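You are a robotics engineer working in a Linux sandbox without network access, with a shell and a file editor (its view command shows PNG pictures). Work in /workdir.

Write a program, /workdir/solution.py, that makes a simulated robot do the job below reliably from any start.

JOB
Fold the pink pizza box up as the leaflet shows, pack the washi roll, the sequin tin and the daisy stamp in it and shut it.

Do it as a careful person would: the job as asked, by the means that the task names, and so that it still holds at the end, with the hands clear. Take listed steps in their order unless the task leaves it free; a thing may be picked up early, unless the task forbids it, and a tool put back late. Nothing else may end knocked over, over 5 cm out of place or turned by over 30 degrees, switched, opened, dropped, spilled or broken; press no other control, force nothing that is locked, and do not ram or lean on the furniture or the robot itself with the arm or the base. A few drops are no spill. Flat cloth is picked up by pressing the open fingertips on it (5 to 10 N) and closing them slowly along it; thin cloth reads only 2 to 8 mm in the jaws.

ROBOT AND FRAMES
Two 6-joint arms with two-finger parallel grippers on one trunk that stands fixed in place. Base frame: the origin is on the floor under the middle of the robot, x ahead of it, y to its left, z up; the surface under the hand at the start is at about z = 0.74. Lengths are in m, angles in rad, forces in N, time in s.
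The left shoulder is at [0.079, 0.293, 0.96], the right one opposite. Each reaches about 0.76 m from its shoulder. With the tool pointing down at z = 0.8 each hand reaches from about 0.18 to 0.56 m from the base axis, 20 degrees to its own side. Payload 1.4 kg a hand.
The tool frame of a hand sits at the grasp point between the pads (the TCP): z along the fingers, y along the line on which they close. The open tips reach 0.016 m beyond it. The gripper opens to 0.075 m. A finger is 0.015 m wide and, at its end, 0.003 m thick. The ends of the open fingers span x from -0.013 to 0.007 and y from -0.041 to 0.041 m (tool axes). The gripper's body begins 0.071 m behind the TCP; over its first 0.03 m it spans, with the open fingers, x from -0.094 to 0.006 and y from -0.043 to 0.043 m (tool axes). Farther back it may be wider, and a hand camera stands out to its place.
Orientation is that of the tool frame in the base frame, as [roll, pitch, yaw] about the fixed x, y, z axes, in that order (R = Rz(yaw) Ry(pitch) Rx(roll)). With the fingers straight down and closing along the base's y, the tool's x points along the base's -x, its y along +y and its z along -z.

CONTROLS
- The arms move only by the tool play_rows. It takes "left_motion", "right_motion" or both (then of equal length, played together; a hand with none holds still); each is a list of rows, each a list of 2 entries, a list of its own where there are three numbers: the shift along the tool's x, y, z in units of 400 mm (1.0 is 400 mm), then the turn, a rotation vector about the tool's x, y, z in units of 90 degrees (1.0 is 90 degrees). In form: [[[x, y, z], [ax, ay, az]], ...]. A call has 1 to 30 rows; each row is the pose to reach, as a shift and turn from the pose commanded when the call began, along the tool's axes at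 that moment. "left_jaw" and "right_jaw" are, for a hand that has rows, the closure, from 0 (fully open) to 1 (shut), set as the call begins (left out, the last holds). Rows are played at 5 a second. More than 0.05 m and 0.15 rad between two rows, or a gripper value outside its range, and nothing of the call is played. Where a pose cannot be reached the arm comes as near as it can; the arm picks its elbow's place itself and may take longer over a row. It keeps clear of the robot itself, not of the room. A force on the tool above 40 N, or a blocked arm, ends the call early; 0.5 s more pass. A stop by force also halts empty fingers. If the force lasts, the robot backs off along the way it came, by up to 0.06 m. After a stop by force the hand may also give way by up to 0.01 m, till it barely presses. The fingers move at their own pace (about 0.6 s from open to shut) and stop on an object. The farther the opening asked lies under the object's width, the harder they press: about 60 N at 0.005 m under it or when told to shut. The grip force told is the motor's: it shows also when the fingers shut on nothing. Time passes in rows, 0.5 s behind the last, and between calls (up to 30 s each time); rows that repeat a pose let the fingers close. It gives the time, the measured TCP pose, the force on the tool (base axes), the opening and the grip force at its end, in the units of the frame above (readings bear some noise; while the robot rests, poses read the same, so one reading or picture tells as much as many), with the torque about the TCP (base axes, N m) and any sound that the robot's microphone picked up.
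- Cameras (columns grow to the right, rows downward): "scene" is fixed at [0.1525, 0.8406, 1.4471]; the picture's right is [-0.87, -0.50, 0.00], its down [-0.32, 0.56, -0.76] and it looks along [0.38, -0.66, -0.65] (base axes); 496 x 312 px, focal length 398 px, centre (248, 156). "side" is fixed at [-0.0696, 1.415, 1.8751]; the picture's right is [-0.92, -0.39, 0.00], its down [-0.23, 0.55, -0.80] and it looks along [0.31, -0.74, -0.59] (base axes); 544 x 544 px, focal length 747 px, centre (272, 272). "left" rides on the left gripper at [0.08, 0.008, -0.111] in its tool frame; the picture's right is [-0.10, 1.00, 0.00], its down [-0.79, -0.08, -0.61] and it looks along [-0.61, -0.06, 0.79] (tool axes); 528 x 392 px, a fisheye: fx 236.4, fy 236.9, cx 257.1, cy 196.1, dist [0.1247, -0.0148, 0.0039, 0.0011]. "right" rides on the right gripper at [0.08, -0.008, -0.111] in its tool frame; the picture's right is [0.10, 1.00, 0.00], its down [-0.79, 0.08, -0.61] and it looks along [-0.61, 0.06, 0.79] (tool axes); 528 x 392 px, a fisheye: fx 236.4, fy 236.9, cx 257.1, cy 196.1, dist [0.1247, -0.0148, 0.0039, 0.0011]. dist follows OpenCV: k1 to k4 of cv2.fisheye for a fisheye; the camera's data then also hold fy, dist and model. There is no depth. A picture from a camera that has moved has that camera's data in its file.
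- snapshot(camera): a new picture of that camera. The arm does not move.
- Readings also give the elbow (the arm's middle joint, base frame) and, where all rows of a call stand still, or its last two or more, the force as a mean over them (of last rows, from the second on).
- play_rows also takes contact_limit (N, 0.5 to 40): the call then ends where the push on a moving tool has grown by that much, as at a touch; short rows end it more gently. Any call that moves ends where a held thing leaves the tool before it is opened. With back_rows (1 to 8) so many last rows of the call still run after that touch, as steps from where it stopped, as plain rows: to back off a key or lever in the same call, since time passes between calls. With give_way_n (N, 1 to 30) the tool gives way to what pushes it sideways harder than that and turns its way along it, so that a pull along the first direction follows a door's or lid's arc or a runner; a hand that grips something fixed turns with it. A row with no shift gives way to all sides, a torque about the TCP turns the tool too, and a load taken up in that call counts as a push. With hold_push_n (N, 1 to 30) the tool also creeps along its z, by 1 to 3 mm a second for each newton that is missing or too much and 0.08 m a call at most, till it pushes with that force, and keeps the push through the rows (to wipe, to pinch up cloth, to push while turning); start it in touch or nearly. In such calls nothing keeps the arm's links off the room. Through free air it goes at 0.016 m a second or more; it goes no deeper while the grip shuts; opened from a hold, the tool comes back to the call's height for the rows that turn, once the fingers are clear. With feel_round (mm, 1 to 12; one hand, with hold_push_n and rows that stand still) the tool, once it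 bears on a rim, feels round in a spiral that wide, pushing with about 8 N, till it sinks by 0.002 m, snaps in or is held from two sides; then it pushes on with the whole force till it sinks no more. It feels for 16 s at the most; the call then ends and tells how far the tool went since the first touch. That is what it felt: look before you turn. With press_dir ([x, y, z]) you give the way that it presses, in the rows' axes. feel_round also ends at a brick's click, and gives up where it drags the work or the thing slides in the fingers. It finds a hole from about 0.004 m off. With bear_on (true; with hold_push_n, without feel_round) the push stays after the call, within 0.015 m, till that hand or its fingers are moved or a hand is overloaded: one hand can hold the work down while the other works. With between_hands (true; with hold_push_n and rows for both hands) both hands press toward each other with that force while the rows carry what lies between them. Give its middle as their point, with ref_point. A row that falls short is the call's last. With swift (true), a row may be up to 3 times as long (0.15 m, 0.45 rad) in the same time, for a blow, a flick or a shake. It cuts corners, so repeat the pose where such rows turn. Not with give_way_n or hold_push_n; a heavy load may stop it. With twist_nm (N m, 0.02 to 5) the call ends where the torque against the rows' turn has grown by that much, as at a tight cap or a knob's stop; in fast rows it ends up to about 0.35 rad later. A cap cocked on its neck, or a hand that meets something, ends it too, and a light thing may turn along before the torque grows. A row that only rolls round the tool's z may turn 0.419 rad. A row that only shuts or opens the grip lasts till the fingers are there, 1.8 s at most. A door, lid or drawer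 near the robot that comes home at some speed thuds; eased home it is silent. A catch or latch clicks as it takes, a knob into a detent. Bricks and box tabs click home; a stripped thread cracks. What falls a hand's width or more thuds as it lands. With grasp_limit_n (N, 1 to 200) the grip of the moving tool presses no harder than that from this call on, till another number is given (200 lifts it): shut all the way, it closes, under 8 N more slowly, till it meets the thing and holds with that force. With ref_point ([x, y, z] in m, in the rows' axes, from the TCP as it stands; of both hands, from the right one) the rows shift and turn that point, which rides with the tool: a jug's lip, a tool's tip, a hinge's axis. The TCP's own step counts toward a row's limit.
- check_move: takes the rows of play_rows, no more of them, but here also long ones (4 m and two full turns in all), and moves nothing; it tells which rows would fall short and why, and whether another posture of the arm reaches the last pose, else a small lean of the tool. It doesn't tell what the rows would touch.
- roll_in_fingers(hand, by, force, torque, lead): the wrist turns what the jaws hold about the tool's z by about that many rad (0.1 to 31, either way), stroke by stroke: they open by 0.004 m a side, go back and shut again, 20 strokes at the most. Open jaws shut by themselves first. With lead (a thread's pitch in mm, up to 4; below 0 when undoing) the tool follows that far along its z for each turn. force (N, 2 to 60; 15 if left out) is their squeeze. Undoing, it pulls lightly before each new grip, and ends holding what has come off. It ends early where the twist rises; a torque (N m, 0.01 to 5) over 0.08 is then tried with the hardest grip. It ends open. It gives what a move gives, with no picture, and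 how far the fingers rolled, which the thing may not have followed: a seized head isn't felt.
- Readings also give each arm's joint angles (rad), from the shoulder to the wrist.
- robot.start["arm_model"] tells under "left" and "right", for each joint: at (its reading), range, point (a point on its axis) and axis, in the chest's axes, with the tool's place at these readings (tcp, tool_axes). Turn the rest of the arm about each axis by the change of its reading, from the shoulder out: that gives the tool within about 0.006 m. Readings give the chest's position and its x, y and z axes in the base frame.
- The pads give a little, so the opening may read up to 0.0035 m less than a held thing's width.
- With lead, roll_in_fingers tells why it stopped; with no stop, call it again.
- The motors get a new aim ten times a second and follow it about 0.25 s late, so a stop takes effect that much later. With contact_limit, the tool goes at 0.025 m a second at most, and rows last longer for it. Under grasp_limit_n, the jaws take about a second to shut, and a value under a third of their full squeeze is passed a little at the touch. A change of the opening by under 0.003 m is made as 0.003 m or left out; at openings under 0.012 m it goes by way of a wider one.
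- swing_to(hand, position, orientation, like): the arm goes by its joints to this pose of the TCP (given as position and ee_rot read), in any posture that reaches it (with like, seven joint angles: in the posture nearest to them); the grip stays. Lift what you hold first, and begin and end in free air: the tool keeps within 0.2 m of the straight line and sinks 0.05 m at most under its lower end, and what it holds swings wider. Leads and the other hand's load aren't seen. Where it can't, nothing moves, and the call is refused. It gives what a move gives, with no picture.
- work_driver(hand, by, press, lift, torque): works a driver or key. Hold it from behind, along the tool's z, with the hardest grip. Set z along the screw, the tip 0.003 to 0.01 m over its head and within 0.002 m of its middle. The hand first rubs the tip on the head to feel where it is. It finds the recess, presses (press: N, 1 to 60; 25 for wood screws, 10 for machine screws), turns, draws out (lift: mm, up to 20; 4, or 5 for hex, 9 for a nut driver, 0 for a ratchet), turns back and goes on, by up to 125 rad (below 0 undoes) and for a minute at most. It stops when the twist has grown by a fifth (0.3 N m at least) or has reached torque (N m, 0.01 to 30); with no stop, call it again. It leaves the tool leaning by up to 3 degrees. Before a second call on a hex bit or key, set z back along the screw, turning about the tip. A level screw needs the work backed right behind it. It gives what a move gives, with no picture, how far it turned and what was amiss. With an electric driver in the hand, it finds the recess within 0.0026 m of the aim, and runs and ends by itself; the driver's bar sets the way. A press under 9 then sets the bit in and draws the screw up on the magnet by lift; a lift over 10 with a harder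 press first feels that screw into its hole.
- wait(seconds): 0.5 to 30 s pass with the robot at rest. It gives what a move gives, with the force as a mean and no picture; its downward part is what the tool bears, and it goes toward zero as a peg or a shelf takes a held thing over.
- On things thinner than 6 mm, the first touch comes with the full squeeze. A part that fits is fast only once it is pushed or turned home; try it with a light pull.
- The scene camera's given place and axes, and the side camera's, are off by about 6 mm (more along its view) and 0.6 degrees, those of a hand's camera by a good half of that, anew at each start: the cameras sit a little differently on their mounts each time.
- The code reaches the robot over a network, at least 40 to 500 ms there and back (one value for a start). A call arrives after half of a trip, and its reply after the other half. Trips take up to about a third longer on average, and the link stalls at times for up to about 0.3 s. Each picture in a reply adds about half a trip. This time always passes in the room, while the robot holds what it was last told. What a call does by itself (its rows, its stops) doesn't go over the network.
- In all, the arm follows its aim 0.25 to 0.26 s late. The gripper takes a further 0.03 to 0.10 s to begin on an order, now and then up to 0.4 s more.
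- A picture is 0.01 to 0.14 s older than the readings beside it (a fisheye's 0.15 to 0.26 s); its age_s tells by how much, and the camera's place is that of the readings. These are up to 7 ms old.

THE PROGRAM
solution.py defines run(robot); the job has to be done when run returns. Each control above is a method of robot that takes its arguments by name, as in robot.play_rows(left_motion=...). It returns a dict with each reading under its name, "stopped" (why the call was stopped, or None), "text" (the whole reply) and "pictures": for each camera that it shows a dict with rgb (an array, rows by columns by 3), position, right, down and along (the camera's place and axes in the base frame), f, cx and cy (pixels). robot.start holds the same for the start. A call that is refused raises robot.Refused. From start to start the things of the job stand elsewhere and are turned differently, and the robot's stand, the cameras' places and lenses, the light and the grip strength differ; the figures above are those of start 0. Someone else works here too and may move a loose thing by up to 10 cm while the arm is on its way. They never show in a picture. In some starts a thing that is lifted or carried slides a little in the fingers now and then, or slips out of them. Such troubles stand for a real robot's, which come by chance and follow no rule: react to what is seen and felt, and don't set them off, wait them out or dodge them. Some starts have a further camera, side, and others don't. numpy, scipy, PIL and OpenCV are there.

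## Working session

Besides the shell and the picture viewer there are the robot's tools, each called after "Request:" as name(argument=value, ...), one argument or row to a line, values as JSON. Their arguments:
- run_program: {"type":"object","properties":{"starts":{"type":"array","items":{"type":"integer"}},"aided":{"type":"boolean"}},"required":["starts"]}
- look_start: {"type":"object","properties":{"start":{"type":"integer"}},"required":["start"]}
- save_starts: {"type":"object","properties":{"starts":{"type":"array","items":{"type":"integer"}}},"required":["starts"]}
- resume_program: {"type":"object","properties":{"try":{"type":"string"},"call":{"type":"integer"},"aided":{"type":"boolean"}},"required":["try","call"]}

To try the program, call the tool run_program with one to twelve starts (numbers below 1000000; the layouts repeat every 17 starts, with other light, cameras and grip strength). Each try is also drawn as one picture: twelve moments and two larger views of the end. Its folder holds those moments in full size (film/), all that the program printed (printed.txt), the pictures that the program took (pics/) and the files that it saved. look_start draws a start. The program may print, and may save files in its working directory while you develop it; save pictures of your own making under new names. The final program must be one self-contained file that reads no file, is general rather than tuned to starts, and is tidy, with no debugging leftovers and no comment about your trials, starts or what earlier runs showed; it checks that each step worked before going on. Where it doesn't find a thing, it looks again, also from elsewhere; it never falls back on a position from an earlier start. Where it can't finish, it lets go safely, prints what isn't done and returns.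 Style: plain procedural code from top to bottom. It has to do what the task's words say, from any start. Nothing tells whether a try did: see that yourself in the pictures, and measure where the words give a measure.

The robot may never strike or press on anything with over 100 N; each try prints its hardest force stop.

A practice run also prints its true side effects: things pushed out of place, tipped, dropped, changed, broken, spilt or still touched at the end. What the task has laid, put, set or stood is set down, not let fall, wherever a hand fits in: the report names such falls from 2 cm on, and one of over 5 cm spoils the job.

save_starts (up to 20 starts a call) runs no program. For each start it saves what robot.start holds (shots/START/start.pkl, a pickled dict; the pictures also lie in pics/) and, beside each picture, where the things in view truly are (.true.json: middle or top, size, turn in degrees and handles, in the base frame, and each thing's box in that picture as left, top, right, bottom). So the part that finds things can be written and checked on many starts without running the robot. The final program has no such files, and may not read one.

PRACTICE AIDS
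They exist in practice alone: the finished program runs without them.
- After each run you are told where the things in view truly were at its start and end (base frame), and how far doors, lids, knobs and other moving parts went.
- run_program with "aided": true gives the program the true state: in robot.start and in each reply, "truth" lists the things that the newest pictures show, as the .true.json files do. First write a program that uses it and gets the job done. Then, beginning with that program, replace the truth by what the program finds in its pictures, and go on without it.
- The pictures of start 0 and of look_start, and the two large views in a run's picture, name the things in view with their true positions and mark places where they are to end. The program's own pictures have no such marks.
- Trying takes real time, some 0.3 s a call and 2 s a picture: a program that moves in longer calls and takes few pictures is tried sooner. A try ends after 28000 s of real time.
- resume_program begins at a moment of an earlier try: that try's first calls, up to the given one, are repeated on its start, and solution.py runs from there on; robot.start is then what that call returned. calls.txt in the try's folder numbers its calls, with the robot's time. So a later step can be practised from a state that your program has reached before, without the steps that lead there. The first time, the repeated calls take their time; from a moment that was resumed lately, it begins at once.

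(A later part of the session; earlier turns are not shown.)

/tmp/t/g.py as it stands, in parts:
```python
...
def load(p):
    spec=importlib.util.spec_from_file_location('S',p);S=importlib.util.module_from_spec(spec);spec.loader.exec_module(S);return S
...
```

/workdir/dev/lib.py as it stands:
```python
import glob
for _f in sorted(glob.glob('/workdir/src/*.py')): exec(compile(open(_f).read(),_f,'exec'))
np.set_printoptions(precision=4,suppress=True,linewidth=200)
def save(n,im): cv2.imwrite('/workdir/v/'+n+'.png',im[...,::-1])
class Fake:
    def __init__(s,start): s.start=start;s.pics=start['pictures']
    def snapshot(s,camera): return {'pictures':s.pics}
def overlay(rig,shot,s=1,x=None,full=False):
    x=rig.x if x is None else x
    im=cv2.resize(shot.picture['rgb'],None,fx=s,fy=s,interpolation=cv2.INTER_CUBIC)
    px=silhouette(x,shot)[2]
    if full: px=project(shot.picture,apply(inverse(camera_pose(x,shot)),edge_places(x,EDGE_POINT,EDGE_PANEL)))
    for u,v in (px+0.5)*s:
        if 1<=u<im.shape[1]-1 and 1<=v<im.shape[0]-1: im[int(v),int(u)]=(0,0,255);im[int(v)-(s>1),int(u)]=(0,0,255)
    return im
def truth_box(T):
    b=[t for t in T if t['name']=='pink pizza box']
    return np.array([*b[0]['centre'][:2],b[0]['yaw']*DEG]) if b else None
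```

Request:
run_program(
  starts=[83,82,80],
  aided=true,
)

```text
start 83: the program ran to its end; ended at 1340 s after 471 calls; force stops 0; side effects: none; picture: runs/105_start83/film.png
truly, at the start (base frame, m): pink pizza box middle [0.452, 0.18, 0.741], turned -19.0 degrees; washi roll middle [0.454, -0.085, 0.752], turned -117.0 degrees; pink pizza box inside top [0.453, 0.181, 0.743], turned -19.0 degrees; sequin tin middle [0.507, -0.139, 0.752], turned -105.0 degrees; daisy stamp middle [0.58, -0.155, 0.753], turned -125.0 degrees; pink pizza box left front ear middle [0.326, 0.123, 0.741], turned to -0.0 degrees (shut 90.0, open 0.0); pink pizza box inner wall middle [0.404, 0.04, 0.741], turned to 0.0 degrees (shut 90.0, open 0.0); pink pizza box left side middle [0.357, 0.213, 0.741], turned to -0.0 degrees (shut 90.0, open 0.0); pink pizza box wall top middle [0.413, 0.066, 0.741], turned to -0.0 degrees (shut 90.0, open 0.0); goods tray middle [0.512, -0.129, 0.746], turned -117.0 degrees; pink pizza box front wall middle [0.422, 0.092, 0.741], turned to -0.0 degrees (shut 90.0, open 0.0); pink pizza box left back ear middle [0.388, 0.3, 0.741], turned to 0.0 degrees (shut 90.0, open 0.0); pink pizza box right front ear middle [0.516, 0.057, 0.741], turned to -0.0 degrees (shut 90.0, open 0.0); pink pizza box back wall middle [0.483, 0.268, 0.741], turned to -0.0 degrees (shut 90.0, open 0.0); pink pizza box right side middle [0.547, 0.146, 0.741], turned to -0.0 degrees (shut 90.0, open 0.0); pink pizza box left lid wing middle [0.428, 0.383, 0.741], turned to 0.0 degrees (shut 90.0, open 0.0)
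truly, at the end (base frame, m): pink pizza box middle [0.408, 0.171, 0.741], turned 8.0 degrees; pink pizza box left back ear middle [0.349, 0.229, 0.766], turned to 89.6 degrees (shut 90.0, open 0.0); pink pizza box left front ear middle [0.371, 0.099, 0.766], turned to 89.6 degrees (shut 90.0, open 0.0); pink pizza box back wall middle [0.398, 0.239, 0.766], turned to 89.6 degrees (shut 90.0, open 0.0); pink pizza box wall top middle [0.418, 0.106, 0.79], turned to 88.2 degrees (shut 90.0, open 0.0); pink pizza box front wall middle [0.418, 0.102, 0.766], turned to 89.4 degrees (shut 90.0, open 0.0); pink pizza box inner wall middle [0.417, 0.109, 0.766], turned to 91.0 degrees (shut 90.0, open 0.0); pink pizza box lid flap middle [0.417, 0.113, 0.769], turned to 89.1 degrees (shut 90.0, open 0.0); pink pizza box left side middle [0.332, 0.16, 0.766], turned to 89.2 degrees (shut 90.0, open 0.0); pink pizza box left lid wing middle [0.336, 0.163, 0.771], turned to 88.2 degrees (shut 90.0, open 0.0); pink pizza box lid middle [0.407, 0.176, 0.789], turned to 91.0 degrees (shut 90.0, open 0.0); pink pizza box right front ear middle [0.465, 0.113, 0.766], turned to 89.6 degrees (shut 90.0, open 0.0); goods tray middle [0.512, -0.126, 0.746], turned -117.0 degrees; pink pizza box right lid wing middle [0.479, 0.184, 0.771], turned to 90.2 degrees (shut 90.0, open 0.0); pink pizza box right side middle [0.484, 0.182, 0.766], turned to 89.2 degrees (shut 90.0, open 0.0)
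truly, parts that move: pink pizza box left front ear turns from 90 (shut) to 0 (open) degrees: -0 at the start, -12.5 to 148.3 on the way, 89.6 at the end; pink pizza box inner wall turns from 90 (shut) to 0 (open) degrees: 0 at the start, 0 to 107.2 on the way, 91 at the end; pink pizza box left side turns from 90 (shut) to 0 (open) degrees: -0 at the start, -0 to 142.3 on the way, 89.2 at the end; pink pizza box wall top turns from 90 (shut) to 0 (open) degrees: -0 at the start, -0.2 to 97.6 on the way, 88.2 at the end; pink pizza box front wall turns from 90 (shut) to 0 (open) degrees: -0 at the start, -0.7 to 91 on the way, 89.4 at the end; pink pizza box left back ear turns from 90 (shut) to 0 (open) degrees: 0 at the start, -12.8 to 147.6 on the way, 89.6 at the end; pink pizza box right front ear turns from 90 (shut) to 0 (open) degrees: -0 at the start, -11.5 to 147.4 on the way, 89.6 at the end; pink pizza box back wall turns from 90 (shut) to 0 (open) degrees: -0 at the start, -1.3 to 90.5 on the way, 89.6 at the end
all steps done | retries: 0

start 82: the program ran to its end; ended at 1326 s after 488 calls; force stops 0; side effects: none; picture: runs/105_start82/film.png
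truly, at the start (base frame, m): pink pizza box middle [0.46, 0.279, 0.741], turned -160.0 degrees; washi roll middle [0.593, -0.082, 0.752], turned 99.0 degrees; pink pizza box inside top [0.461, 0.277, 0.743], turned -160.0 degrees; sequin tin middle [0.518, -0.07, 0.752], turned 111.0 degrees; daisy stamp middle [0.45, -0.101, 0.753], turned 91.0 degrees; pink pizza box right back ear middle [0.398, 0.157, 0.741], turned to 0.0 degrees (shut 90.0, open 0.0); pink pizza box right side middle [0.366, 0.244, 0.741], turned to -0.0 degrees (shut 90.0, open 0.0); pink pizza box right lid wing middle [0.439, 0.075, 0.741], turned to 0.0 degrees (shut 90.0, open 0.0); pink pizza box back wall middle [0.492, 0.191, 0.741], turned to -0.0 degrees (shut 90.0, open 0.0); pink pizza box lid middle [0.522, 0.108, 0.741], turned to 0.0 degrees (shut 90.0, open 0.0); pink pizza box right front ear middle [0.333, 0.333, 0.741], turned to -0.0 degrees (shut 90.0, open 0.0); pink pizza box front wall middle [0.428, 0.366, 0.741], turned to -0.0 degrees (shut 90.0, open 0.0); pink pizza box lid flap middle [0.551, 0.03, 0.741], turned to 0.0 degrees (shut 90.0, open 0.0); pink pizza box left back ear middle [0.586, 0.226, 0.741], turned to 0.0 degrees (shut 90.0, open 0.0); pink pizza box wall top middle [0.419, 0.392, 0.741], turned to -0.0 degrees (shut 90.0, open 0.0); pink pizza box left side middle [0.555, 0.313, 0.741], turned to -0.0 degrees (shut 90.0, open 0.0)
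truly, at the end (base frame, m): pink pizza box middle [0.418, 0.169, 0.741], turned 9.0 degrees; washi roll middle [0.407, 0.205, 0.751], turned 175.0 degrees; pink pizza box inside top [0.417, 0.17, 0.743], turned 9.0 degrees; sequin tin middle [0.391, 0.156, 0.751], turned -160.0 degrees; pink pizza box left back ear middle [0.359, 0.227, 0.766], turned to 89.4 degrees (shut 90.0, open 0.0); pink pizza box left front ear middle [0.381, 0.097, 0.766], turned to 89.6 degrees (shut 90.0, open 0.0); pink pizza box back wall middle [0.407, 0.238, 0.766], turned to 87.5 degrees (shut 90.0, open 0.0); pink pizza box wall top middle [0.428, 0.104, 0.79], turned to 87.6 degrees (shut 90.0, open 0.0); pink pizza box front wall middle [0.428, 0.1, 0.766], turned to 89.4 degrees (shut 90.0, open 0.0); pink pizza box inner wall middle [0.427, 0.107, 0.766], turned to 91.5 degrees (shut 90.0, open 0.0); pink pizza box right back ear middle [0.457, 0.242, 0.766], turned to 89.4 degrees (shut 90.0, open 0.0); pink pizza box lid flap middle [0.426, 0.112, 0.763], turned to 84.3 degrees (shut 90.0, open 0.0); pink pizza box left side middle [0.342, 0.157, 0.766], turned to 89.8 degrees (shut 90.0, open 0.0); pink pizza box lid middle [0.417, 0.176, 0.786], turned to 95.4 degrees (shut 90.0, open 0.0); pink pizza box left lid wing middle [0.345, 0.163, 0.768], turned to 88.9 degrees (shut 90.0, open 0.0); pink pizza box right front ear middle [0.474, 0.111, 0.766], turned to 89.6 degrees (shut 90.0, open 0.0)
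truly, parts that move: pink pizza box right back ear turns from 90 (shut) to 0 (open) degrees: 0 at the start, -13.6 to 148.3 on the way, 89.4 at the end; pink pizza box right side turns from 90 (shut) to 0 (open) degrees: -0 at the start, -0 to 142.7 on the way, 89.8 at the end; pink pizza box right lid wing turns from 90 (shut) to 0 (open) degrees: 0 at the start, -0.1 to 152.6 on the way, 89.9 at the end; pink pizza box back wall turns from 90 (shut) to 0 (open) degrees: -0 at the start, -0.8 to 90.5 on the way, 87.5 at the end; pink pizza box lid turns from 90 (shut) to 0 (open) degrees: 0 at the start, -1.4 to 95.4 on the way, 95.4 at the end; pink pizza box right front ear turns from 90 (shut) to 0 (open) degrees: -0 at the start, -13.4 to 147.9 on the way, 89.6 at the end; pink pizza box front wall turns from 90 (shut) to 0 (open) degrees: -0 at the start, -0 to 91 on the way, 89.4 at the end; pink pizza box lid flap turns from 90 (shut) to 0 (open) degrees: 0 at the start, -3.3 to 110.8 on the way, 84.3 at the end
all steps done | retries: 1

start 80: the program ran to its end; ended at 1278 s after 500 calls; force stops 0; side effects: none; picture: runs/105_start80/film.png
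truly, at the start (base frame, m): pink pizza box middle [0.477, 0.243, 0.741], turned 16.0 degrees; washi roll middle [0.566, -0.067, 0.752], turned 75.0 degrees; pink pizza box inside top [0.476, 0.244, 0.743], turned 16.0 degrees; sequin tin middle [0.503, -0.025, 0.752], turned 87.0 degrees; daisy stamp middle [0.428, -0.026, 0.753], turned 67.0 degrees; pink pizza box left side middle [0.38, 0.215, 0.741], turned to -0.0 degrees (shut 90.0, open 0.0); pink pizza box left front ear middle [0.407, 0.124, 0.741], turned to -0.0 degrees (shut 90.0, open 0.0); pink pizza box left back ear middle [0.355, 0.304, 0.741], turned to 0.0 degrees (shut 90.0, open 0.0); pink pizza box front wall middle [0.503, 0.153, 0.741], turned to -0.0 degrees (shut 90.0, open 0.0); pink pizza box back wall middle [0.451, 0.332, 0.741], turned to -0.0 degrees (shut 90.0, open 0.0); pink pizza box wall top middle [0.51, 0.127, 0.741], turned to -0.0 degrees (shut 90.0, open 0.0); pink pizza box left lid wing middle [0.34, 0.395, 0.741], turned to 0.0 degrees (shut 90.0, open 0.0); pink pizza box inner wall middle [0.518, 0.101, 0.741], turned to 0.0 degrees (shut 90.0, open 0.0); pink pizza box lid middle [0.427, 0.417, 0.741], turned to 0.0 degrees (shut 90.0, open 0.0); pink pizza box right side middle [0.574, 0.27, 0.741], turned to -0.0 degrees (shut 90.0, open 0.0); pink pizza box right front ear middle [0.6, 0.179, 0.741], turned to -0.0 degrees (shut 90.0, open 0.0)
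truly, at the end (base frame, m): pink pizza box middle [0.42, 0.17, 0.741], turned 8.0 degrees; washi roll middle [0.409, 0.203, 0.751], turned 153.0 degrees; pink pizza box inside top [0.419, 0.172, 0.743], turned 8.0 degrees; sequin tin middle [0.397, 0.152, 0.751], turned -161.0 degrees; daisy stamp middle [0.448, 0.163, 0.752], turned -7.0 degrees; pink pizza box left back ear middle [0.361, 0.228, 0.766], turned to 89.4 degrees (shut 90.0, open 0.0); pink pizza box left front ear middle [0.382, 0.098, 0.766], turned to 89.6 degrees (shut 90.0, open 0.0); pink pizza box back wall middle [0.41, 0.239, 0.766], turned to 87.3 degrees (shut 90.0, open 0.0); pink pizza box wall top middle [0.429, 0.105, 0.79], turned to 87.2 degrees (shut 90.0, open 0.0); pink pizza box front wall middle [0.429, 0.101, 0.766], turned to 89.4 degrees (shut 90.0, open 0.0); pink pizza box inner wall middle [0.428, 0.108, 0.766], turned to 91.9 degrees (shut 90.0, open 0.0); pink pizza box lid flap middle [0.428, 0.113, 0.771], turned to 87.3 degrees (shut 90.0, open 0.0); pink pizza box right back ear middle [0.46, 0.242, 0.766], turned to 89.4 degrees (shut 90.0, open 0.0); goods tray middle [0.497, -0.032, 0.746], turned 76.0 degrees; pink pizza box lid middle [0.419, 0.177, 0.79], turned to 92.3 degrees (shut 90.0, open 0.0); pink pizza box left side middle [0.344, 0.159, 0.766], turned to 89.2 degrees (shut 90.0, open 0.0)
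truly, parts that move: pink pizza box left side turns from 90 (shut) to 0 (open) degrees: -0 at the start, -0.1 to 142.1 on the way, 89.2 at the end; pink pizza box left front ear turns from 90 (shut) to 0 (open) degrees: -0 at the start, -12.1 to 148.4 on the way, 89.6 at the end; pink pizza box left back ear turns from 90 (shut) to 0 (open) degrees: 0 at the start, -12.4 to 148.2 on the way, 89.4 at the end; pink pizza box front wall turns from 90 (shut) to 0 (open) degrees: -0 at the start, -1.4 to 91.7 on the way, 89.4 at the end; pink pizza box back wall turns from 90 (shut) to 0 (open) degrees: -0 at the start, -0.8 to 90.5 on the way, 87.3 at the end; pink pizza box wall top turns from 90 (shut) to 0 (open) degrees: -0 at the start, -0.2 to 98 on the way, 87.2 at the end; pink pizza box left lid wing turns from 90 (shut) to 0 (open) degrees: 0 at the start, -1.3 to 150.7 on the way, 88.6 at the end; pink pizza box inner wall turns from 90 (shut) to 0 (open) degrees: 0 at the start, 0 to 109 on the way, 91.9 at the end
all steps done | retries: 1
```

```bash
cd /workdir; cut -c1-230 runs/105_start83/trace.txt | head -40; grep -n "Tried\|#17\|#16" -A1 runs/105_start82/trace.txt runs/105_start80/trace.txt | cut -c1-260; cd dev; python3 - <<'E'
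from lib import *
import pickle
L=pickle.load(open('/workdir/runs/105_start83/log.pkl','rb'))
for e in L:
    st=[s[0] for s in e['stack']]
    if ('raise_front_wall' in st or 'roll_inner_wall' in st) and e['name']=='play_rows':
        r=e['r'];print(e['n'],'/'.join(f'{a}:{b}' for a,b in e['stack'][2:-1])[-70:],'R',r['right_wrist_force'],round(np.linalg.norm(r['right_wrist_force'])),'L',round(np.linalg.norm(r['left_wrist_force'])))
E
```

```text
[5 4s] #0 find the box:  box 452,180,-19 est+7-5-1
      fits s89s89l83r96
[25 69s] #1 learn how the arms sit:  box 452,180,-19 est+13-3-0
      fits r83 r85 r84 r83 l83 l84 l85 l81
[92 233s] #2 fold the left side up: Ls=85 Rs=1 Lfe=-1 Lbe=-1 box 337,205,-85 est+10-2+0
      fits l77r87s82s88 l62r89s72s73 l83r87s66s73 l86r86s62s76 l76r74
[133 350s] #3 fold the right side up: Ls=84 Rs=84 Lfe=-1 Rfe=-1 Lbe=-1 Rbe=-1 box 339,218,-89 est+10-2-1
      fits r72 l86r46 l79r79
[162 431s] #4 fold the left front ear in: Ls=85 Rs=84 Lfe=87 Rfe=-1 Lbe=-1 Rbe=-1 box 397,371,-153 est+10-0+0
      fits l71r70 l73r73
[180 486s] #5 fold the right front ear in: Ls=85 Rs=84 Lfe=87 Rfe=87 Lbe=-1 Rbe=-1 box 397,372,-153 est+11-1-0
      fits l65r71
[210 570s] #6 fold the left back ear in: Ls=85 Rs=84 Lfe=87 Rfe=87 Lbe=87 box 361,335,-10 est+12-2-0
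      fits l66r77 l73r77
[228 624s] #7 fold the right back ear in: Ls=85 Rs=85 Lfe=87 Rfe=87 Lbe=87 Rbe=87 box 361,337,-10 est+11-2+0
      fits l70r82
[249 688s] #8 fold the front wall up: Ls=85 Rs=84 Lfe=88 Rfe=88 Lbe=87 Rbe=87 fw=49 box 361,337,-10 est+11-1+0
      fits l71r54
   [279] ['heard: click, click']
[297 825s] #9 roll the inner wall over: Rfe=90 Lbe=87 Rbe=87 fw=89 top=89 in=90 box 339,180,3 est+11-0-0
      fits l59r71 l67r74l62r77l77r71l75r77 l71r74
[314 879s] #10 fold the back wall up: Ls=89 Rs=89 Lfe=90 Rfe=90 Lbe=88 Rbe=88 fw=90 top=89 in=92 bw=41 flap=1 box 455,177,30 tilt 1 est+12-4+0
      fits l69 l66
[333 940s] #11 fold the left wing in: Ls=89 Rs=89 Lfe=90 Rfe=90 Lbe=88 Rbe=88 fw=90 top=89 in=92 bw=42 flap=-2 box 448,195,33 tilt 8 est+12-3-1
      fits l52r40 l69r33
[351 996s] #12 fold the right wing in: Ls=89 Rs=89 Lfe=90 Rfe=90 Lbe=88 Rbe=88 fw=90 top=89 in=92 bw=42 Rw=90 box 388,183,62 tilt 1 est+13-4-1
      fits l79r54 l78r56
[368 1048s] #13 fold the flap in: Ls=89 Rs=89 Lfe=90 Rfe=90 Lbe=88 Rbe=88 fw=90 top=89 in=92 bw=35 flap=63 box 418,183,9 tilt 1 est+14-3-0
      fits l56r60 l57r65
[395 1116s] #14 pack the washi roll: Ls=89 Rs=89 Lfe=90 Rfe=90 Lbe=88 fw=89 top=88 in=92 Rw=90 flap=63 box 338,153,12 est+10-4+0 wa(-6,39,11 e+13-2) se(105,-321,12 e+10-2)
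      fits l87r77 l67r71
[415 1172s] #15 pack the sequin tin: Ls=89 Rs=89 Lfe=90 Rfe=90 Lbe=88 fw=89 top=88 in=92 Rw=90 flap=63 box 339,154,12 est+10-3-0 wa(-7,39,11 e+14-3) se(-24,-14,11 e+11-2) da(172,-350,13 e+12-4)
      fits l57r65
[435 1231s] #16 pack the daisy stamp: Ls=89 Rs=89 Lfe=90 Rfe=90 Lbe=88 fw=89 top=88 in=92 Lw=88 Rw=90 flap=63 box 339,154,12 est+11-3-0 wa(-7,39,11 e+14-4) se(-24,-14,11 e+11-2) da(32,-12,12 e+10-4)
      fits l63r58
[471 1338s] #17 shut the lid: Ls=89 Rs=89 Lfe=90 Rfe=90 Lbe=90 fw=89 top=88 in=91 bw=90 lid=91 Lw=88 Rw=90 flap=89 box 408,171,8 est+12-2+0
      fits l60r48 l55r72l77r70l85r84
runs/105_start82/trace.txt:34:[426 1145s] #16 pack the daisy stamp: Ls=89 Rs=89 Lfe=90 Rfe=90 Lbe=88 fw=89 top=88 in=91 Lw=89 Rw=90 flap=65 box 348,152,12 est+2+1+0 wa(-4,38,11 e+3+1) se(-27,-8,11 e+2+2) da(29,-9,12 e-0+1)
runs/105_start82/trace.txt-35-      fits l89r76
runs/105_start82/trace.txt:36:Tried to shut the lid, but it didn't hold.
runs/105_start82/trace.txt:37:[488 1325s] #17 shut the lid: Ls=90 Lfe=90 Lbe=89 Rbe=89 fw=89 top=88 in=92 bw=88 lid=95 Lw=89 flap=84 box 418,169,9 est+2+2-0 wa(-5,37,11) se(-29,-9,11) da(28,-9,12)
runs/105_start82/trace.txt-38-      fits l76r52 l86r88l62r73l81r87 l84r79l65r62l83r69
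--
runs/105_start80/trace.txt:6:Tried to fold the left side up, but a move ended early (left hand out of reach, approached as far as the arm can: row 7 (row 7: the arm would meet the other arm; short by 0.013 m and 0.017 rad)).
runs/105_start80/trace.txt-7-[119 263s] #2 fold the left side up: Ls=84 Rs=1 Lfe=-1 Lbe=-1 box 344,227,-88 est-1+2-0
--
runs/105_start80/trace.txt:36:[464 1180s] #16 pack the daisy stamp: Ls=89 Rs=89 Lfe=90 Rfe=90 Lbe=88 fw=89 top=88 in=92 Lw=89 Rw=90 flap=64 box 347,153,12 est-1-1-1 wa(-5,35,11 e+0-0) se(-24,-14,11 e+1+4) da(28,-10,12 e-1+0)
runs/105_start80/trace.txt-37-      fits l79r78
runs/105_start80/trace.txt:38:[500 1278s] #17 shut the lid: Ls=89 Lfe=90 Lbe=89 Rbe=89 fw=89 top=87 in=92 bw=87 lid=92 flap=87 box 420,170,8 est+2+2-0 wa(-6,34,11) se(-25,-15,11) da(27,-11,12)
runs/105_start80/trace.txt-39-      fits l81r74 l68r82l68r69l71r93
229 hold_down:69/travel:122/follow:78/play:41 R [-0.6, -0.3, -1.9] 2 L 1
230 hold_down:70/go:83/follow:78/play:41 R [0.1, 0.1, -0.4] 0 L 6
231 hold_down:71/bear:89/follow:78/play:41 R [-0.6, 1.6, -1.8] 2 L 27
232 get_under:110/travel:122/follow:78/play:41 R [0.3, -1.1, 1.5] 2 L 28
233 get_under:111/go:83/follow:78/play:41 R [-4.9, -7.9, 7.2] 12 L 28
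234 get_under:113/bear:89/follow:78/play:41 R [-5.2, -7.9, 8.6] 13 L 29
235 get_under:114/go:83/follow:78/play:41 R [-3.0, -8.2, 4.8] 10 L 29
236 get_under:118/follow:78/play:41 R [-1.5, -5.9, 2.6] 7 L 29
237 get_under:119/bear:89/follow:78/play:41 R [-0.9, -4.9, 2.4] 6 L 27
238 go:83/follow:78/play:41 R [-4.5, -3.9, 1.3] 6 L 28
239 sweep:136/follow:78/play:41 R [0.7, -1.9, -3.2] 4 L 29
240 sweep:136/follow:78/play:41 R [-5.7, -8.9, 0.4] 11 L 28
241 sweep:136/follow:78/play:41 R [-5.5, -10.8, 1.0] 12 L 27
243 sweep:136/follow:78/play:41 R [3.4, 5.2, -2.3] 7 L 28
244 go:83/follow:78/play:41 R [3.1, 3.5, -2.1] 5 L 28
245 lift_off:75/bear:89/follow:78/play:41 R [2.8, 4.0, -1.7] 5 L 7
246 lift_off:76/go:83/follow:78/play:41 R [2.2, 3.3, -1.9] 4 L 2
247 look_from:110/travel:122/follow:78/play:41 R [-0.8, -0.7, -2.0] 2 L 3
250 travel:122/follow:78/play:41 R [4.0, 1.2, 1.3] 4 L 4
251 take_by_side:160/pinch:54/travel:122/follow:78/play:41 R [3.6, 1.6, 0.8] 4 L 2
252 take_by_side:160/pinch:55/go:83/follow:78/play:41 R [3.1, 1.1, 0.3] 3 L 2
253 take_by_side:160/pinch:56/shut_on_card:46/set_jaw:42/follow:78/play:41 R [2.8, 0.5, 1.0] 3 L 5
254 take_by_side:163/bend:37/follow:78/play:41 R [2.8, 0.4, 0.6] 3 L 4
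255 let_go:60/bear:89/follow:78/play:41 R [2.8, 0.7, 0.9] 3 L 3
256 let_go:61/set_jaw:42/follow:78/play:41 R [2.9, 0.4, 0.2] 3 L 2
257 let_go:62/go:83/follow:78/play:41 R [2.0, 1.6, 0.7] 3 L 3
258 look_from:110/travel:122/follow:78/play:41 R [-3.9, -3.2, -1.6] 5 L 5
261 roll_over:140/hold_down:69/travel:122/follow:78/play:41 R [-4.1, -3.6, -0.7] 6 L 2
262 roll_over:140/hold_down:70/go:83/follow:78/play:41 R [-2.8, -3.1, 0.4] 4 L 5
263 roll_over:140/hold_down:71/bear:89/follow:78/play:41 R [-3.4, -3.5, -1.5] 5 L 23
264 roll_over:153/travel:122/follow:78/play:41 R [-0.6, 0.5, 2.5] 3 L 25
265 roll_over:154/go:83/follow:78/play:41 R [-3.1, -3.4, 1.5] 5 L 25
266 roll_over:157/follow:78/play:41 R [-2.8, -5.7, 0.9] 6 L 24
267 roll_over:157/follow:78/play:41 R [-2.1, -8.3, 2.7] 9 L 25
268 roll_over:157/follow:78/play:41 R [-3.2, -6.1, 4.3] 8 L 24
269 roll_over:157/follow:78/play:41 R [-3.0, -2.9, 3.9] 6 L 25
270 roll_over:157/follow:78/play:41 R [-2.5, -3.6, 6.0] 7 L 24
271 roll_over:157/follow:78/play:41 R [-1.8, -2.4, 3.4] 5 L 25
272 go:83/follow:78/play:41 R [-0.8, -1.9, 2.0] 3 L 24
273 lift_off:75/bear:89/follow:78/play:41 R [-1.6, -3.2, 3.4] 5 L 9
274 lift_off:76/go:83/follow:78/play:41 R [-1.9, -3.6, 2.3] 5 L 3
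275 travel:122/follow:78/play:41 R [-1.0, -2.4, 0.6] 3 L 2
276 seat_tabs:164/set_jaw:42/follow:78/play:41 R [-1.5, -3.4, 1.5] 4 L 3
277 seat_tabs:165/set_jaw:42/follow:78/play:41 R [-0.2, -0.9, 0.3] 1 L 2
278 seat_tabs:166/set_jaw:42/follow:78/play:41 R [0.1, -0.9, 0.2] 1 L 2
279 seat_tabs:170/bear:89/follow:78/play:41 R [-4.7, -4.2, 16.3] 17 L 3
280 seat_tabs:171/bear:89/follow:78/play:41 R [-3.5, -6.3, 1.3] 7 L 2
281 seat_tabs:175/set_jaw:42/follow:78/play:41 R [-1.1, -2.0, 0.6] 2 L 2
282 seat_tabs:176/lift_off:75/bear:89/follow:78/play:41 R [-0.7, -1.7, 1.0] 2 L 2
283 seat_tabs:176/lift_off:76/go:83/follow:78/play:41 R [-1.2, 0.3, -1.9] 2 L 1
284 look_from:110/travel:122/follow:78/play:41 R [4.5, 3.9, 0.1] 6 L 2
287 press_home:182/travel:122/follow:78/play:41 R [4.5, 1.4, 0.8] 5 L 2
288 press_home:183/travel:122/follow:78/play:41 R [3.7, 0.8, 0.6] 4 L 2
289 press_home:184/go:83/follow:78/play:41 R [3.2, 0.9, -0.2] 3 L 6
290 press_home:185/bear:89/follow:78/play:41 R [2.5, -0.3, 1.5] 3 L 15
291 press_home:186/bear:89/follow:78/play:41 R [3.5, 0.4, 0.5] 4 L 22
293 press_home:188/lift_off:75/bear:89/follow:78/play:41 R [3.3, 0.7, 0.5] 3 L 7
294 press_home:188/lift_off:76/go:83/follow:78/play:41 R [2.8, 1.1, 0.7] 3 L 2
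295 look_from:110/travel:122/follow:78/play:41 R [-4.7, -3.7, -2.1] 6 L 3
```

```bash
cd /workdir && cat runs/104_start83/pics/271_right.json; echo; python3 - <<'E'
import json,glob,numpy as np
def load(run,h):
    out=[]
    for f in sorted(glob.glob(f'runs/{run}/pics/*_{h}.json')):
        d=json.load(open(f));out.append((f.split('/')[-1][:3],np.array(d['position'])*1e3,np.array(d['along'])))
    return out
for h in ('right','left'):
    a,b=load('104_start83',h),load('105_start83',h)
    print(h)
    for i,x in enumerate(a):
        y=b[i] if i<len(b) else None
        print(x[0],x[1].round(1),x[2].round(3),'|',y[0] if y else '',(x[1]-y[1]).round(1) if y else '',(x[2]-y[2]).round(3) if y else '')
E
cat src/20_state.py
```

```text
{"position": [0.2632, -0.0572, 0.9796], "right": [-0.8143, 0.5804, 0.0102], "down": [0.3962, 0.5427, 0.7406], "along": [0.4243, 0.6071, -0.6719], "f": 236.4, "cx": 257.1, "cy": 196.1, "fy": 236.9, "dist": [0.1247, -0.0148, 0.0039, 0.0011], "model": "fisheye", "age_s": 0.235}
right
000 [ 235.5 -114.7 1064.7] [ 0.606  0.074 -0.792] | 000 [0. 0. 0.] [0. 0. 0.]
005 [ 230.7 -238.7 1078.3] [ 0.553  0.29  -0.782] | 005 [ 0.5 -0.5  0.2] [-0.004  0.002 -0.002]
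008 [321.2  -2.5 993.5] [ 0.474  0.668 -0.575] | 008 [ 0.6 -0.1 -0.2] [-0.004  0.001 -0.002]
009 [321.2  -2.4 993.5] [ 0.474  0.668 -0.575] | 009 [ 0.6  0.  -0.2] [-0.004  0.001 -0.002]
012 [279.   61.3 927. ] [ 0.81   0.195 -0.553] | 012 [0.4 0.6 0.3] [ 0. -0.  0.]
015 [372.8 -34.  891.8] [ 0.075  0.882 -0.466] | 015 [-1.4  0.7 -0.1] [0.003 0.    0.001]
018 [316.5  -6.  890.2] [ 0.507  0.701 -0.502] | 018 [ 0.3  0.5 -0.9] [-0.003  0.003  0.002]
046 [264.7  32.  936.7] [ 0.378  0.759 -0.53 ] | 046 [ 0.3  0.2 -0.2] [0.    0.001 0.001]
060 [268.   14.7 940.2] [ 0.394  0.731 -0.557] | 060 [-0.1 -0.1  0.1] [ 0.002 -0.002 -0.002]
073 [293.1  23.6 934.9] [ 0.439  0.736 -0.515] | 073 [-3.2  3.5 -0.2] [-0.007  0.007  0.004]
086 [309.6  11.6 935.7] [ 0.479  0.708 -0.518] | 086 [ 1.1 -1.7 -0.9] [ 0.003 -0.001  0.002]
117 [260.2 -55.3 975.5] [ 0.404  0.623 -0.67 ] | 117 [-1.2  0.  -0.6] [ 0.002 -0.001 -0.   ]
125 [266.3 -29.  900.7] [ 0.492  0.762 -0.421] | 125 [0.  0.9 0.4] [ 0.    -0.003 -0.005]
150 [264.1 -58.5 978.8] [ 0.412  0.607 -0.679] | 150 [-0.7  0.6  0.4] [0.001 0.    0.001]
165 [264.4 -58.  978.1] [ 0.406  0.617 -0.675] | 165 [-0.5  0.9 -0.1] [ 0.002 -0.002 -0.001]
178 [265.7 -56.5 978.4] [ 0.409  0.62  -0.67 ] | 178 [-0.6  0.9  0.1] [ 0.002 -0.002 -0.001]
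198 [263.9 -57.7 981.3] [ 0.417  0.609 -0.675] | 198 [-2.1  1.1 -0.3] [ 0.005 -0.001  0.002]
218 [263.7 -53.7 980.4] [ 0.416  0.604 -0.679] | 218 [ 0.3  1.3 -1.1] [ 0.002 -0.005 -0.004]
231 [262.3 -55.  981.6] [ 0.413  0.604 -0.681] | 231 [ 0.4  1.2 -0.9] [ 0.001 -0.004 -0.003]
251 [266.7 -57.7 980.8] [ 0.412  0.601 -0.685] | 251 [-1.1 -0.5 -0.6] [-0.008 -0.004 -0.009]
271 [263.2 -57.2 979.6] [ 0.424  0.607 -0.672] | 271 [-0.4  0.4  0.8] [0.003 0.002 0.004]
292 [ 224.9 -235.2 1080.2] [ 0.476  0.273 -0.836] | 293 [ -39.6 -149.9   73.5] [ 0.046 -0.291 -0.131]
302 [262.1 -59.6 976.3] [ 0.407  0.616 -0.674] | 305 [-47.5  37.5 -19.9] [-0.113  0.085 -0.005]
325 [ 263.3  -82.3 1003.5] [ 0.425  0.568 -0.705] | 333 [-48.5  13.3   5.7] [-0.1    0.037 -0.04 ]
337 [310.4 -95.  996.5] [ 0.523  0.53  -0.668] | 345 [ 0.  -2.2  1.7] [ 0.013 -0.019 -0.005]
375 [ 226.3 -232.9 1080.7] [ 0.468  0.287 -0.836] | 368 [-203.9 -250.9  269.3] [-0.219 -0.389 -0.572]
387 [308.  -95.4 994.8] [ 0.503  0.549 -0.667] | 383 [ -81.6 -146.6  165.5] [-0.234 -0.039 -0.334]
426 [309.8 -96.3 996.7] [ 0.526  0.534 -0.661] | 388 [ -90.1 -128.5  170.8] [ 0.126 -0.324 -0.341]
447 [ 226.9 -238.3 1083.5] [ 0.472  0.278 -0.836] | 402 [-169.7 -268.5  255.4] [ 0.087 -0.584 -0.507]
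459 [313.5 -95.9 994.4] [ 0.518  0.538 -0.665] | 407 [ -17.3 -199.   169.1] [-0.388  0.276 -0.332]
498 [311.  -97.6 997.4] [ 0.527  0.53  -0.665] | 420 [   5.1 -186.5  169. ] [-0.393  0.347 -0.318]
left
000 [ 219.9  154.7 1115.7] [ 0.605 -0.072 -0.793] | 000 [0. 0. 0.] [0. 0. 0.]
004 [ 225.7  413.6 1074.1] [ 0.549  0.277 -0.788] | 004 [ 0.5 -0.1  1.5] [-0.001  0.001 -0.   ]
022 [291.2 241.7 997.1] [ 0.753 -0.318 -0.576] | 022 [-0.5 -0.7  0.9] [-0.003  0.001 -0.004]
023 [291.1 241.7 997.1] [ 0.753 -0.318 -0.576] | 023 [-0.6 -0.7  0.9] [-0.003  0.001 -0.004]
026 [339.4 294.8 930.8] [ 0.369 -0.713 -0.596] | 026 [0.7 0.3 0.5] [-0.001  0.003 -0.003]
029 [270.7 179.1 888. ] [ 0.87   0.154 -0.468] | 029 [ 0.9 -0.2  1. ] [ 0.001 -0.001  0.002]
032 [283.1 244.  889.6] [ 0.783 -0.334 -0.526] | 032 [-0.1  0.5 -0.2] [0.001 0.002 0.   ]
045 [282.8 345.  976. ] [ 0.616  0.011 -0.788] | 045 [0.6 1.1 0.3] [-0.002 -0.    -0.002]
058 [249.5 321.  980. ] [ 0.575 -0.053 -0.816] | 058 [0.5 1.3 0.1] [0.004 0.001 0.003]
072 [268.3 329.3 977.2] [ 0.604 -0.027 -0.796] | 072 [-0.4  2.7 -0.1] [0.002 0.006 0.002]
085 [268.5 315.7 978.4] [ 0.597 -0.073 -0.799] | 085 [0.6 0.1 0.4] [ 0.002 -0.002  0.002]
116 [ 242.4  353.1 1002. ] [ 0.586  0.045 -0.809] | 116 [-0.5  0.9  0.7] [0.003 0.001 0.002]
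149 [244.  349.7 999.8] [ 0.589  0.053 -0.806] | 149 [0.3 1.4 0.1] [ 0.002 -0.003  0.001]
164 [241.9 353.3 999.9] [ 0.573  0.037 -0.819] | 164 [0.7 1.1 0.5] [ 0.001 -0.002  0.   ]
177 [236.4 349.1 997.2] [ 0.569  0.047 -0.821] | 177 [-7.2  0.7 -1.9] [-0.02  -0.008 -0.015]
197 [243.7 352.2 998.6] [ 0.59   0.041 -0.806] | 197 [-1.9  2.1 -0.7] [0.006 0.006 0.004]
217 [241.1 350.2 999. ] [ 0.592  0.042 -0.805] | 217 [-1.   0.8  1.1] [0.001 0.002 0.001]
230 [242.3 352.1 998.3] [ 0.572  0.034 -0.82 ] | 230 [0.7 0.4 0.2] [-0.002 -0.006 -0.002]
250 [ 240.9  349.4 1000.6] [ 0.582  0.044 -0.812] | 250 [-2.2  1.5  2.2] [-0.011 -0.003 -0.008]
270 [ 241.7  350.7 1001.9] [ 0.583  0.048 -0.811] | 270 [-0.6  1.6 -0.1] [ 0.002 -0.003  0.001]
291 [ 224.   411.6 1082.6] [ 0.502  0.241 -0.83 ] | 292 [-19.2  20.3  63.8] [-0.081  0.064 -0.037]
301 [242.3 351.6 997.6] [ 0.57   0.034 -0.821] | 304 [-25.5  15.2 -17.9] [-0.028  0.036 -0.02 ]
324 [ 243.2  393.5 1016.5] [ 0.583  0.181 -0.792] | 332 [-24.7  55.   -2.1] [-0.032  0.175 -0.004]
336 [ 265.9  339.  1014. ] [ 0.597 -0.006 -0.802] | 344 [-3.   1.5 -1.4] [-0.017 -0.017 -0.013]
374 [ 224.2  412.2 1084.5] [ 0.505  0.241 -0.829] | 351 [-18.2  37.4  54.9] [-0.068  0.093 -0.022]
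386 [ 266.   338.4 1014.1] [ 0.6   -0.004 -0.8  ] | 363 [ 48.4  -8.5 -79.2] [ 0.049 -0.061  0.032]
425 [ 265.9  338.5 1021.9] [ 0.625  0.009 -0.781] | 367 [  -4.9  -24.8 -100.9] [ 0.028 -0.08   0.016]
446 [ 223.5  410.5 1083.8] [ 0.508  0.238 -0.828] | 382 [-44.   46.2 -38.5] [-0.097  0.153 -0.036]
458 [ 266.4  337.4 1014.2] [ 0.6   -0.002 -0.8  ] | 387 [  -1.5  -27.4 -108.6] [-0.006 -0.088 -0.009]
497 [ 264.2  336.7 1019.2] [ 0.621  0.01  -0.784] | 401 [  -2.8  -25.7 -104.4] [ 0.022 -0.074  0.013]
# ---------------------------------------------------------------- what is known
# One Kalman filter holds each arm's errors, the fixed cameras' errors, the box's place and its creases.

HINGES = ["left side", "right side", "left front ear", "right front ear", "left back ear", "right back ear",
          "front wall", "wall top", "inner wall", "back wall", "lid", "left wing", "right wing", "flap", "floor"]
ARM_ERRORS = {
    "zero": ([0, 0, 0, 0, 0, 0], [0.015, 0.015, 0.015, 0.025, 0.025, 0.025]),
    "sag": ([0.001, 0.0007, 0.0013, 0.006, 0.018, 0.005], [1e-5, 0.0006, 0.001, 0.005, 0.012, 0.005]),
    "base": ([0] * 6, [0.004] * 3 + [0.008] * 3),
    "mount": ([0] * 6, [0.003] * 3 + [0.006] * 3),
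    "drift": ([0] * 6, [0.0012] * 3 + [0.003] * 3)}
UNKNOWNS = {(hand, name): prior for hand in HANDS for name, prior in ARM_ERRORS.items()}
UNKNOWNS.update({camera: ([0] * 6, [0.007] * 3 + [0.011] * 3) for camera in ("scene", "side")})
UNKNOWNS["box"] = ([0] * 3, [0.02, 0.02, 0.1])
UNKNOWNS.update({hinge: ([0], [0.1 * DEG]) for hinge in HINGES})
ENDS = np.cumsum([len(mean) for mean, _ in UNKNOWNS.values()])
SLOT = {key: np.arange(end - len(mean), end) for (key, (mean, _)), end in zip(UNKNOWNS.items(), ENDS)}
HINGE_SLOTS = np.concatenate([SLOT[hinge] for hinge in HINGES])


def read_tcp(reply, hand):
    return pose(reply[hand + "_position"], Rotation.from_euler("xyz", reply[hand + "_ee_rot"]).as_matrix())


def given_camera(picture):
    return pose(picture["position"], np.array([picture["right"], picture["down"], picture["along"]]).T)


def new_rig(robot):
    start = robot.start
    rig = SimpleNamespace(robot=robot, reply=start, ordered={}, heading={}, mount={}, aim={}, jaw={}, push={}, things={},
                          shapes=[], clicks=0)
    rig.x = np.concatenate([mean for mean, _ in UNKNOWNS.values()]).astype(float)
    rig.cov = np.diag(np.concatenate([spread for _, spread in UNKNOWNS.values()]) ** 2)
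    rig.fixed_cameras = [name for name in ("scene", "side") if name in start["pictures"]]
    for hand in HANDS:
        rig.ordered[hand] = read_tcp(start, hand)
        rig.heading[hand] = np.zeros(6)
        rig.jaw[hand] = 0.0
        rig.push[hand] = np.zeros(3)
        rig.mount[hand] = TIP_TO_TCP @ inverse(rig.ordered[hand]) @ given_camera(start["pictures"][hand])
        rig.aim[hand] = tip_pose(rig, hand)
    return rig


def read_joints(rig, hand):
    return joints_for(hand, read_tcp(rig.reply, hand) @ inverse(TIP_TO_TCP))


def base_error(x, hand):
    about = pose(arm_base(hand))
    return about @ nudge(x[SLOT[hand, "base"]]) @ inverse(about)


def joint_error(x, hand, q, heading, push):
    load = weight_torques(hand, q) - jacobian(hand, q).T @ push
    return x[SLOT[hand, "zero"]] + x[SLOT[hand, "sag"]] * load - BACKLASH * heading


def true_tip(x, hand, q, heading, push):
    tip = base_error(x, hand) @ forward(hand, q + joint_error(x, hand, q, heading, push))
    drift = x[SLOT[hand, "drift"]]
    return pose(tip[:3, 3] + drift[:3], spin(drift[3:]) @ tip[:3, :3])


def tip_pose(rig, hand):
    """Where the fingertips truly are."""
    return true_tip(rig.x, hand, read_joints(rig, hand), rig.heading[hand], rig.push[hand])


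def motor_angles(rig, hand, tip, push):
    """What the joints read when the fingertips truly have this pose."""
    drift = rig.x[SLOT[hand, "drift"]]
    tip = pose(tip[:3, 3] - drift[:3], spin(-drift[3:]) @ tip[:3, :3])
    q = joints_for(hand, inverse(base_error(rig.x, hand)) @ tip)
    return q - joint_error(rig.x, hand, q, 0, push)


def box_pose(x):
    """The box's frame: on the table under the middle of its floor, y toward the lid."""
    px, py, yaw = x[SLOT["box"]]
    return pose((px, py, TABLE), turn(Z, yaw))


def crease(rig, hinge):
    """A crease's angle in degrees."""
    return float(rig.x[SLOT[hinge][0]]) / DEG


def on_box(rig, x, y, z):
    """The place in the room of a point given in mm in the box's frame."""
    return apply(box_pose(rig.x), np.array([x, y, z]) * MM)


def bent(rig, angles, place=None):
    """The unknowns with some creases at other angles, and perhaps the box at another place (angles in degrees)."""
    x = rig.x.copy()
    for hinge, angle in angles.items():
        x[SLOT[hinge]] = angle * DEG
    if place is not None:
        x[SLOT["box"]] += way_to(rig, place)
    return x


def way_to(rig, place):
    """Shift and shortest turn from where the box lies to a place (x, y, yaw in degrees)."""
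    way = np.array(place) * (1, 1, DEG) - rig.x[SLOT["box"]]
    way[2] = (way[2] + np.pi) % (2 * np.pi) - np.pi
    return way


def forget(rig, key, spread, value=None):
    """Make something uncertain again, around a new value if one is given."""
    slot = SLOT[key]
    rig.cov[slot, :] = 0
    rig.cov[:, slot] = 0
    rig.cov[slot, slot] = np.square(spread)
    if value is not None:
        rig.x[slot] = value


def loosen(rig, key, spread):
    rig.cov[SLOT[key], SLOT[key]] += np.square(spread)


def fade_drift(rig, hand, keep):
    """What a picture showed of an arm's leftover error holds less the farther the arm moves."""
    slot = SLOT[hand, "drift"]
    rig.x[slot] *= keep
    rig.cov[slot, :] *= keep
    rig.cov[:, slot] *= keep
    loosen(rig, (hand, "drift"), np.array(ARM_ERRORS["drift"][1]) * np.sqrt(1 - keep ** 2))
```

```bash
cd /workdir && cat > solution.py <<'E'
import pickle
def run(robot):
    s=robot.start
    pickle.dump({k:v for k,v in s.items()},open('start.pkl','wb'))
    print({k:v for k,v in s.items() if k not in('pictures','truth','text','arm_model')})
    out=[robot.snapshot(camera=c) for c in ('left','right','scene','side')]
    pickle.dump(out,open('snaps.pkl','wb'))
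E
cd dev; python3 - <<'E'
from lib import *
import pickle
L=pickle.load(open('/workdir/runs/105_start83/log.pkl','rb'))
for e in L:
    if e['n'] in (232,233,234):
        r=e['r'];print(e['n'],{k:v for k,v in r.items() if k.startswith('right')});print(np.array(e['kw'].get('right_motion',[[[0]*3]*2]))[:,0]*400)
E
```

```text
232 {'right_position': [0.3242, 0.1612, 0.7721], 'right_ee_rot': [2.807, -0.07, -3.073], 'right_wrist_force': [0.3, -1.1, 1.5], 'right_mean force': [0.56, -0.25, 1.48], 'right_wrist_torque': [-0.06, -0.02, 0.05], 'right_finger_gap': 0.0294, 'right_gripper_force': 0.1, 'right_joint angles': [0.904, 1.168, 0.0, 0.904, 0.859, 1.299, 0.878], 'right_elbow': [0.2221, -0.0931, 1.0631], "right joints allow a turn about the tool's z of": [1.047, -2.967]}
[[ -0.4961   0.1317   0.1493]
 [ -3.5484  10.8592  13.1715]
 [ -6.6006  21.5868  26.1936]
 [-19.562   35.9977  33.8109]
 [-32.3573  46.8599  41.5399]
 [-44.6942  57.5389  49.368 ]
 [-56.519   67.9688  57.2671]
 [-67.7769  78.0875  65.2137]
 [-78.4117  87.8377  73.1881]
 [-88.3667  97.1676  81.1737]
 [-82.5056  96.8899 105.4289]
 [-78.2907  96.7625 122.6261]
 [-74.0877  96.635  139.8231]
 [-69.8952  96.5074 157.0203]
 [-69.8952  96.5074 157.0203]
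 [-69.8952  96.5074 157.0203]]
233 {'right_position': [0.3236, 0.1607, 0.7629], 'right_ee_rot': [2.816, -0.072, -3.077], 'right_wrist_force': [-4.9, -7.9, 7.2], 'right_mean force': [-4.97, -8.36, 7.83], 'right_wrist_torque': [-0.06, -0.08, 0.04], 'right_finger_gap': 0.0296, 'right_gripper_force': 0.0, 'right_joint angles': [0.906, 1.187, 0.0, 0.904, 0.848, 1.304, 0.88], 'right_elbow': [0.2232, -0.092, 1.059], "right joints allow a turn about the tool's z of": [1.047, -2.967]}
[[ -2.5371  -3.0576   6.7569]
 [ -4.7442  -6.5694  14.1884]
 [ -4.5719 -14.1107  23.9453]
 [ -4.5719 -14.1107  23.9453]
 [ -4.5719 -14.1107  23.9453]]
234 {'right_position': [0.3237, 0.1606, 0.7629], 'right_ee_rot': [2.816, -0.072, -3.077], 'right_wrist_force': [-5.2, -7.9, 8.6], 'right_wrist_torque': [-0.07, -0.13, 0.07], 'right_finger_gap': 0.0294, 'right_gripper_force': 0.0, 'right_joint angles': [0.906, 1.187, 0.0, 0.902, 0.85, 1.304, 0.88], 'right_elbow': [0.2232, -0.092, 1.059]}
[[0 0 0]]
```

Request:
resume_program(
  try="104_start83",
  call=233,
  aided=true,
)

```text
start 83: the program ran to its end; ended at 661 s after 4 calls; force stops 1, the hardest at 40 N; side effects: swap box is still touched; picture: runs/106_start83/film.png
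truly, at the start (base frame, m): pink pizza box middle [0.452, 0.18, 0.741], turned -19.0 degrees; washi roll middle [0.454, -0.085, 0.752], turned -117.0 degrees; pink pizza box inside top [0.453, 0.181, 0.743], turned -19.0 degrees; sequin tin middle [0.507, -0.139, 0.752], turned -105.0 degrees; daisy stamp middle [0.58, -0.155, 0.753], turned -125.0 degrees; pink pizza box left front ear middle [0.326, 0.123, 0.741], turned to -0.0 degrees (shut 90.0, open 0.0); pink pizza box inner wall middle [0.404, 0.04, 0.741], turned to 0.0 degrees (shut 90.0, open 0.0); pink pizza box left side middle [0.357, 0.213, 0.741], turned to -0.0 degrees (shut 90.0, open 0.0); pink pizza box wall top middle [0.413, 0.066, 0.741], turned to -0.0 degrees (shut 90.0, open 0.0); goods tray middle [0.512, -0.129, 0.746], turned -117.0 degrees; pink pizza box front wall middle [0.422, 0.092, 0.741], turned to -0.0 degrees (shut 90.0, open 0.0); pink pizza box left back ear middle [0.388, 0.3, 0.741], turned to 0.0 degrees (shut 90.0, open 0.0); pink pizza box right front ear middle [0.516, 0.057, 0.741], turned to -0.0 degrees (shut 90.0, open 0.0); pink pizza box back wall middle [0.483, 0.268, 0.741], turned to -0.0 degrees (shut 90.0, open 0.0); pink pizza box right side middle [0.547, 0.146, 0.741], turned to -0.0 degrees (shut 90.0, open 0.0); pink pizza box left lid wing middle [0.428, 0.383, 0.741], turned to 0.0 degrees (shut 90.0, open 0.0)
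truly, at the end (base frame, m): pink pizza box middle [0.357, 0.34, 0.741], turned -9.0 degrees; washi roll middle [0.454, -0.085, 0.752], turned -117.0 degrees; pink pizza box inside top [0.358, 0.342, 0.743], turned -9.0 degrees; sequin tin middle [0.507, -0.139, 0.752], turned -105.0 degrees; daisy stamp middle [0.58, -0.155, 0.753], turned -125.0 degrees; pink pizza box inner wall middle [0.334, 0.194, 0.742], turned to 0.1 degrees (shut 90.0, open 0.0); pink pizza box wall top middle [0.338, 0.221, 0.742], turned to 0.2 degrees (shut 90.0, open 0.0); pink pizza box right back ear middle [0.419, 0.398, 0.768], turned to 86.5 degrees (shut 90.0, open 0.0); pink pizza box back wall middle [0.372, 0.432, 0.741], turned to 0.0 degrees (shut 90.0, open 0.0); pink pizza box left back ear middle [0.314, 0.415, 0.771], turned to 87.5 degrees (shut 90.0, open 0.0); pink pizza box right side middle [0.435, 0.327, 0.766], turned to 84.8 degrees (shut 90.0, open 0.0); pink pizza box left side middle [0.277, 0.353, 0.765], turned to 77.6 degrees (shut 90.0, open 0.0); pink pizza box front wall middle [0.342, 0.248, 0.742], turned to 0.2 degrees (shut 90.0, open 0.0); pink pizza box right front ear middle [0.395, 0.266, 0.768], turned to 86.7 degrees (shut 90.0, open 0.0); pink pizza box left front ear middle [0.294, 0.282, 0.771], turned to 87.0 degrees (shut 90.0, open 0.0); pink pizza box lid middle [0.387, 0.519, 0.742], turned to 0.0 degrees (shut 90.0, open 0.0)
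truly, parts that move: pink pizza box left front ear turns from 90 (shut) to 0 (open) degrees: -0 at the start, -12.7 to 148.5 on the way, 87 at the end; pink pizza box inner wall turns from 90 (shut) to 0 (open) degrees: 0 at the start, 0 to 1.2 on the way, 0.1 at the end; pink pizza box left side turns from 90 (shut) to 0 (open) degrees: -0 at the start, -0 to 142.4 on the way, 77.6 at the end; pink pizza box wall top turns from 90 (shut) to 0 (open) degrees: -0 at the start, -0.3 to 0.8 on the way, 0.2 at the end; pink pizza box front wall turns from 90 (shut) to 0 (open) degrees: -0 at the start, -1.6 to 1.2 on the way, 0.2 at the end; pink pizza box left back ear turns from 90 (shut) to 0 (open) degrees: 0 at the start, -13 to 148 on the way, 87.5 at the end; pink pizza box right front ear turns from 90 (shut) to 0 (open) degrees: -0 at the start, -11.6 to 147.7 on the way, 86.7 at the end; pink pizza box back wall turns from 90 (shut) to 0 (open) degrees: -0 at the start, -1.6 to 2 on the way, 0 at the end
{'stopped': 'stopped in row 4 (right hand): the force on the tool passed its limit at 40 N (the readings are from after the stop); the commanded pose is now the measured one', 'time': 659.3, 'left_position': [0.3635, 0.3605, 0.7597], 'left_ee_rot': [-2.941, -0.045, -2.96], 'left_wrist_force': [0.6, 0.7, 4.3], 'left_wrist_torque': [-0.02, -0.06, 0.0], 'left_finger_gap': 0.0, 'left_gripper_force': 40.7, 'left_joint angles': [-0.286, 0.67, 0.0, 1.895, 0.644, 1.375, -0.106], 'left_elbow': [0.2358, 0.3518, 1.1669], 'right_position': [0.3227, 0.1615, 0.7645], 'right_ee_rot': [2.816, -0.08, -3.07], 'right_wrist_force': [1.5, -0.5, 1.1], 'right_wrist_torque': [-0.11, -0.12, -0.05], 'right_finger_gap': 0.0294, 'right_gripper_force': 0.0, 'right_joint angles': [0.908, 1.196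, 0.0, 0.88, 0.871, 1.297, 0.876], 'right_elbow': [0.2242, -0.091, 1.0569], "right joints allow a turn about the tool's z of": [1.047, -2.967], 'chest position': [-0.0002, -0.0, 0.9601], 'chest axes': [[1.0, 0.0, 0.0001], [0.0, 1.0, 0.0001], [-0.0001, -0.0001, 1.0]], 'stops so far': '1, the hardest at 40 N', 'stopped in row 4 (right hand)': 'the force on the tool passed its limit at 40 N (the readings are from after the stop); the commanded pose is now the measured one'}
```

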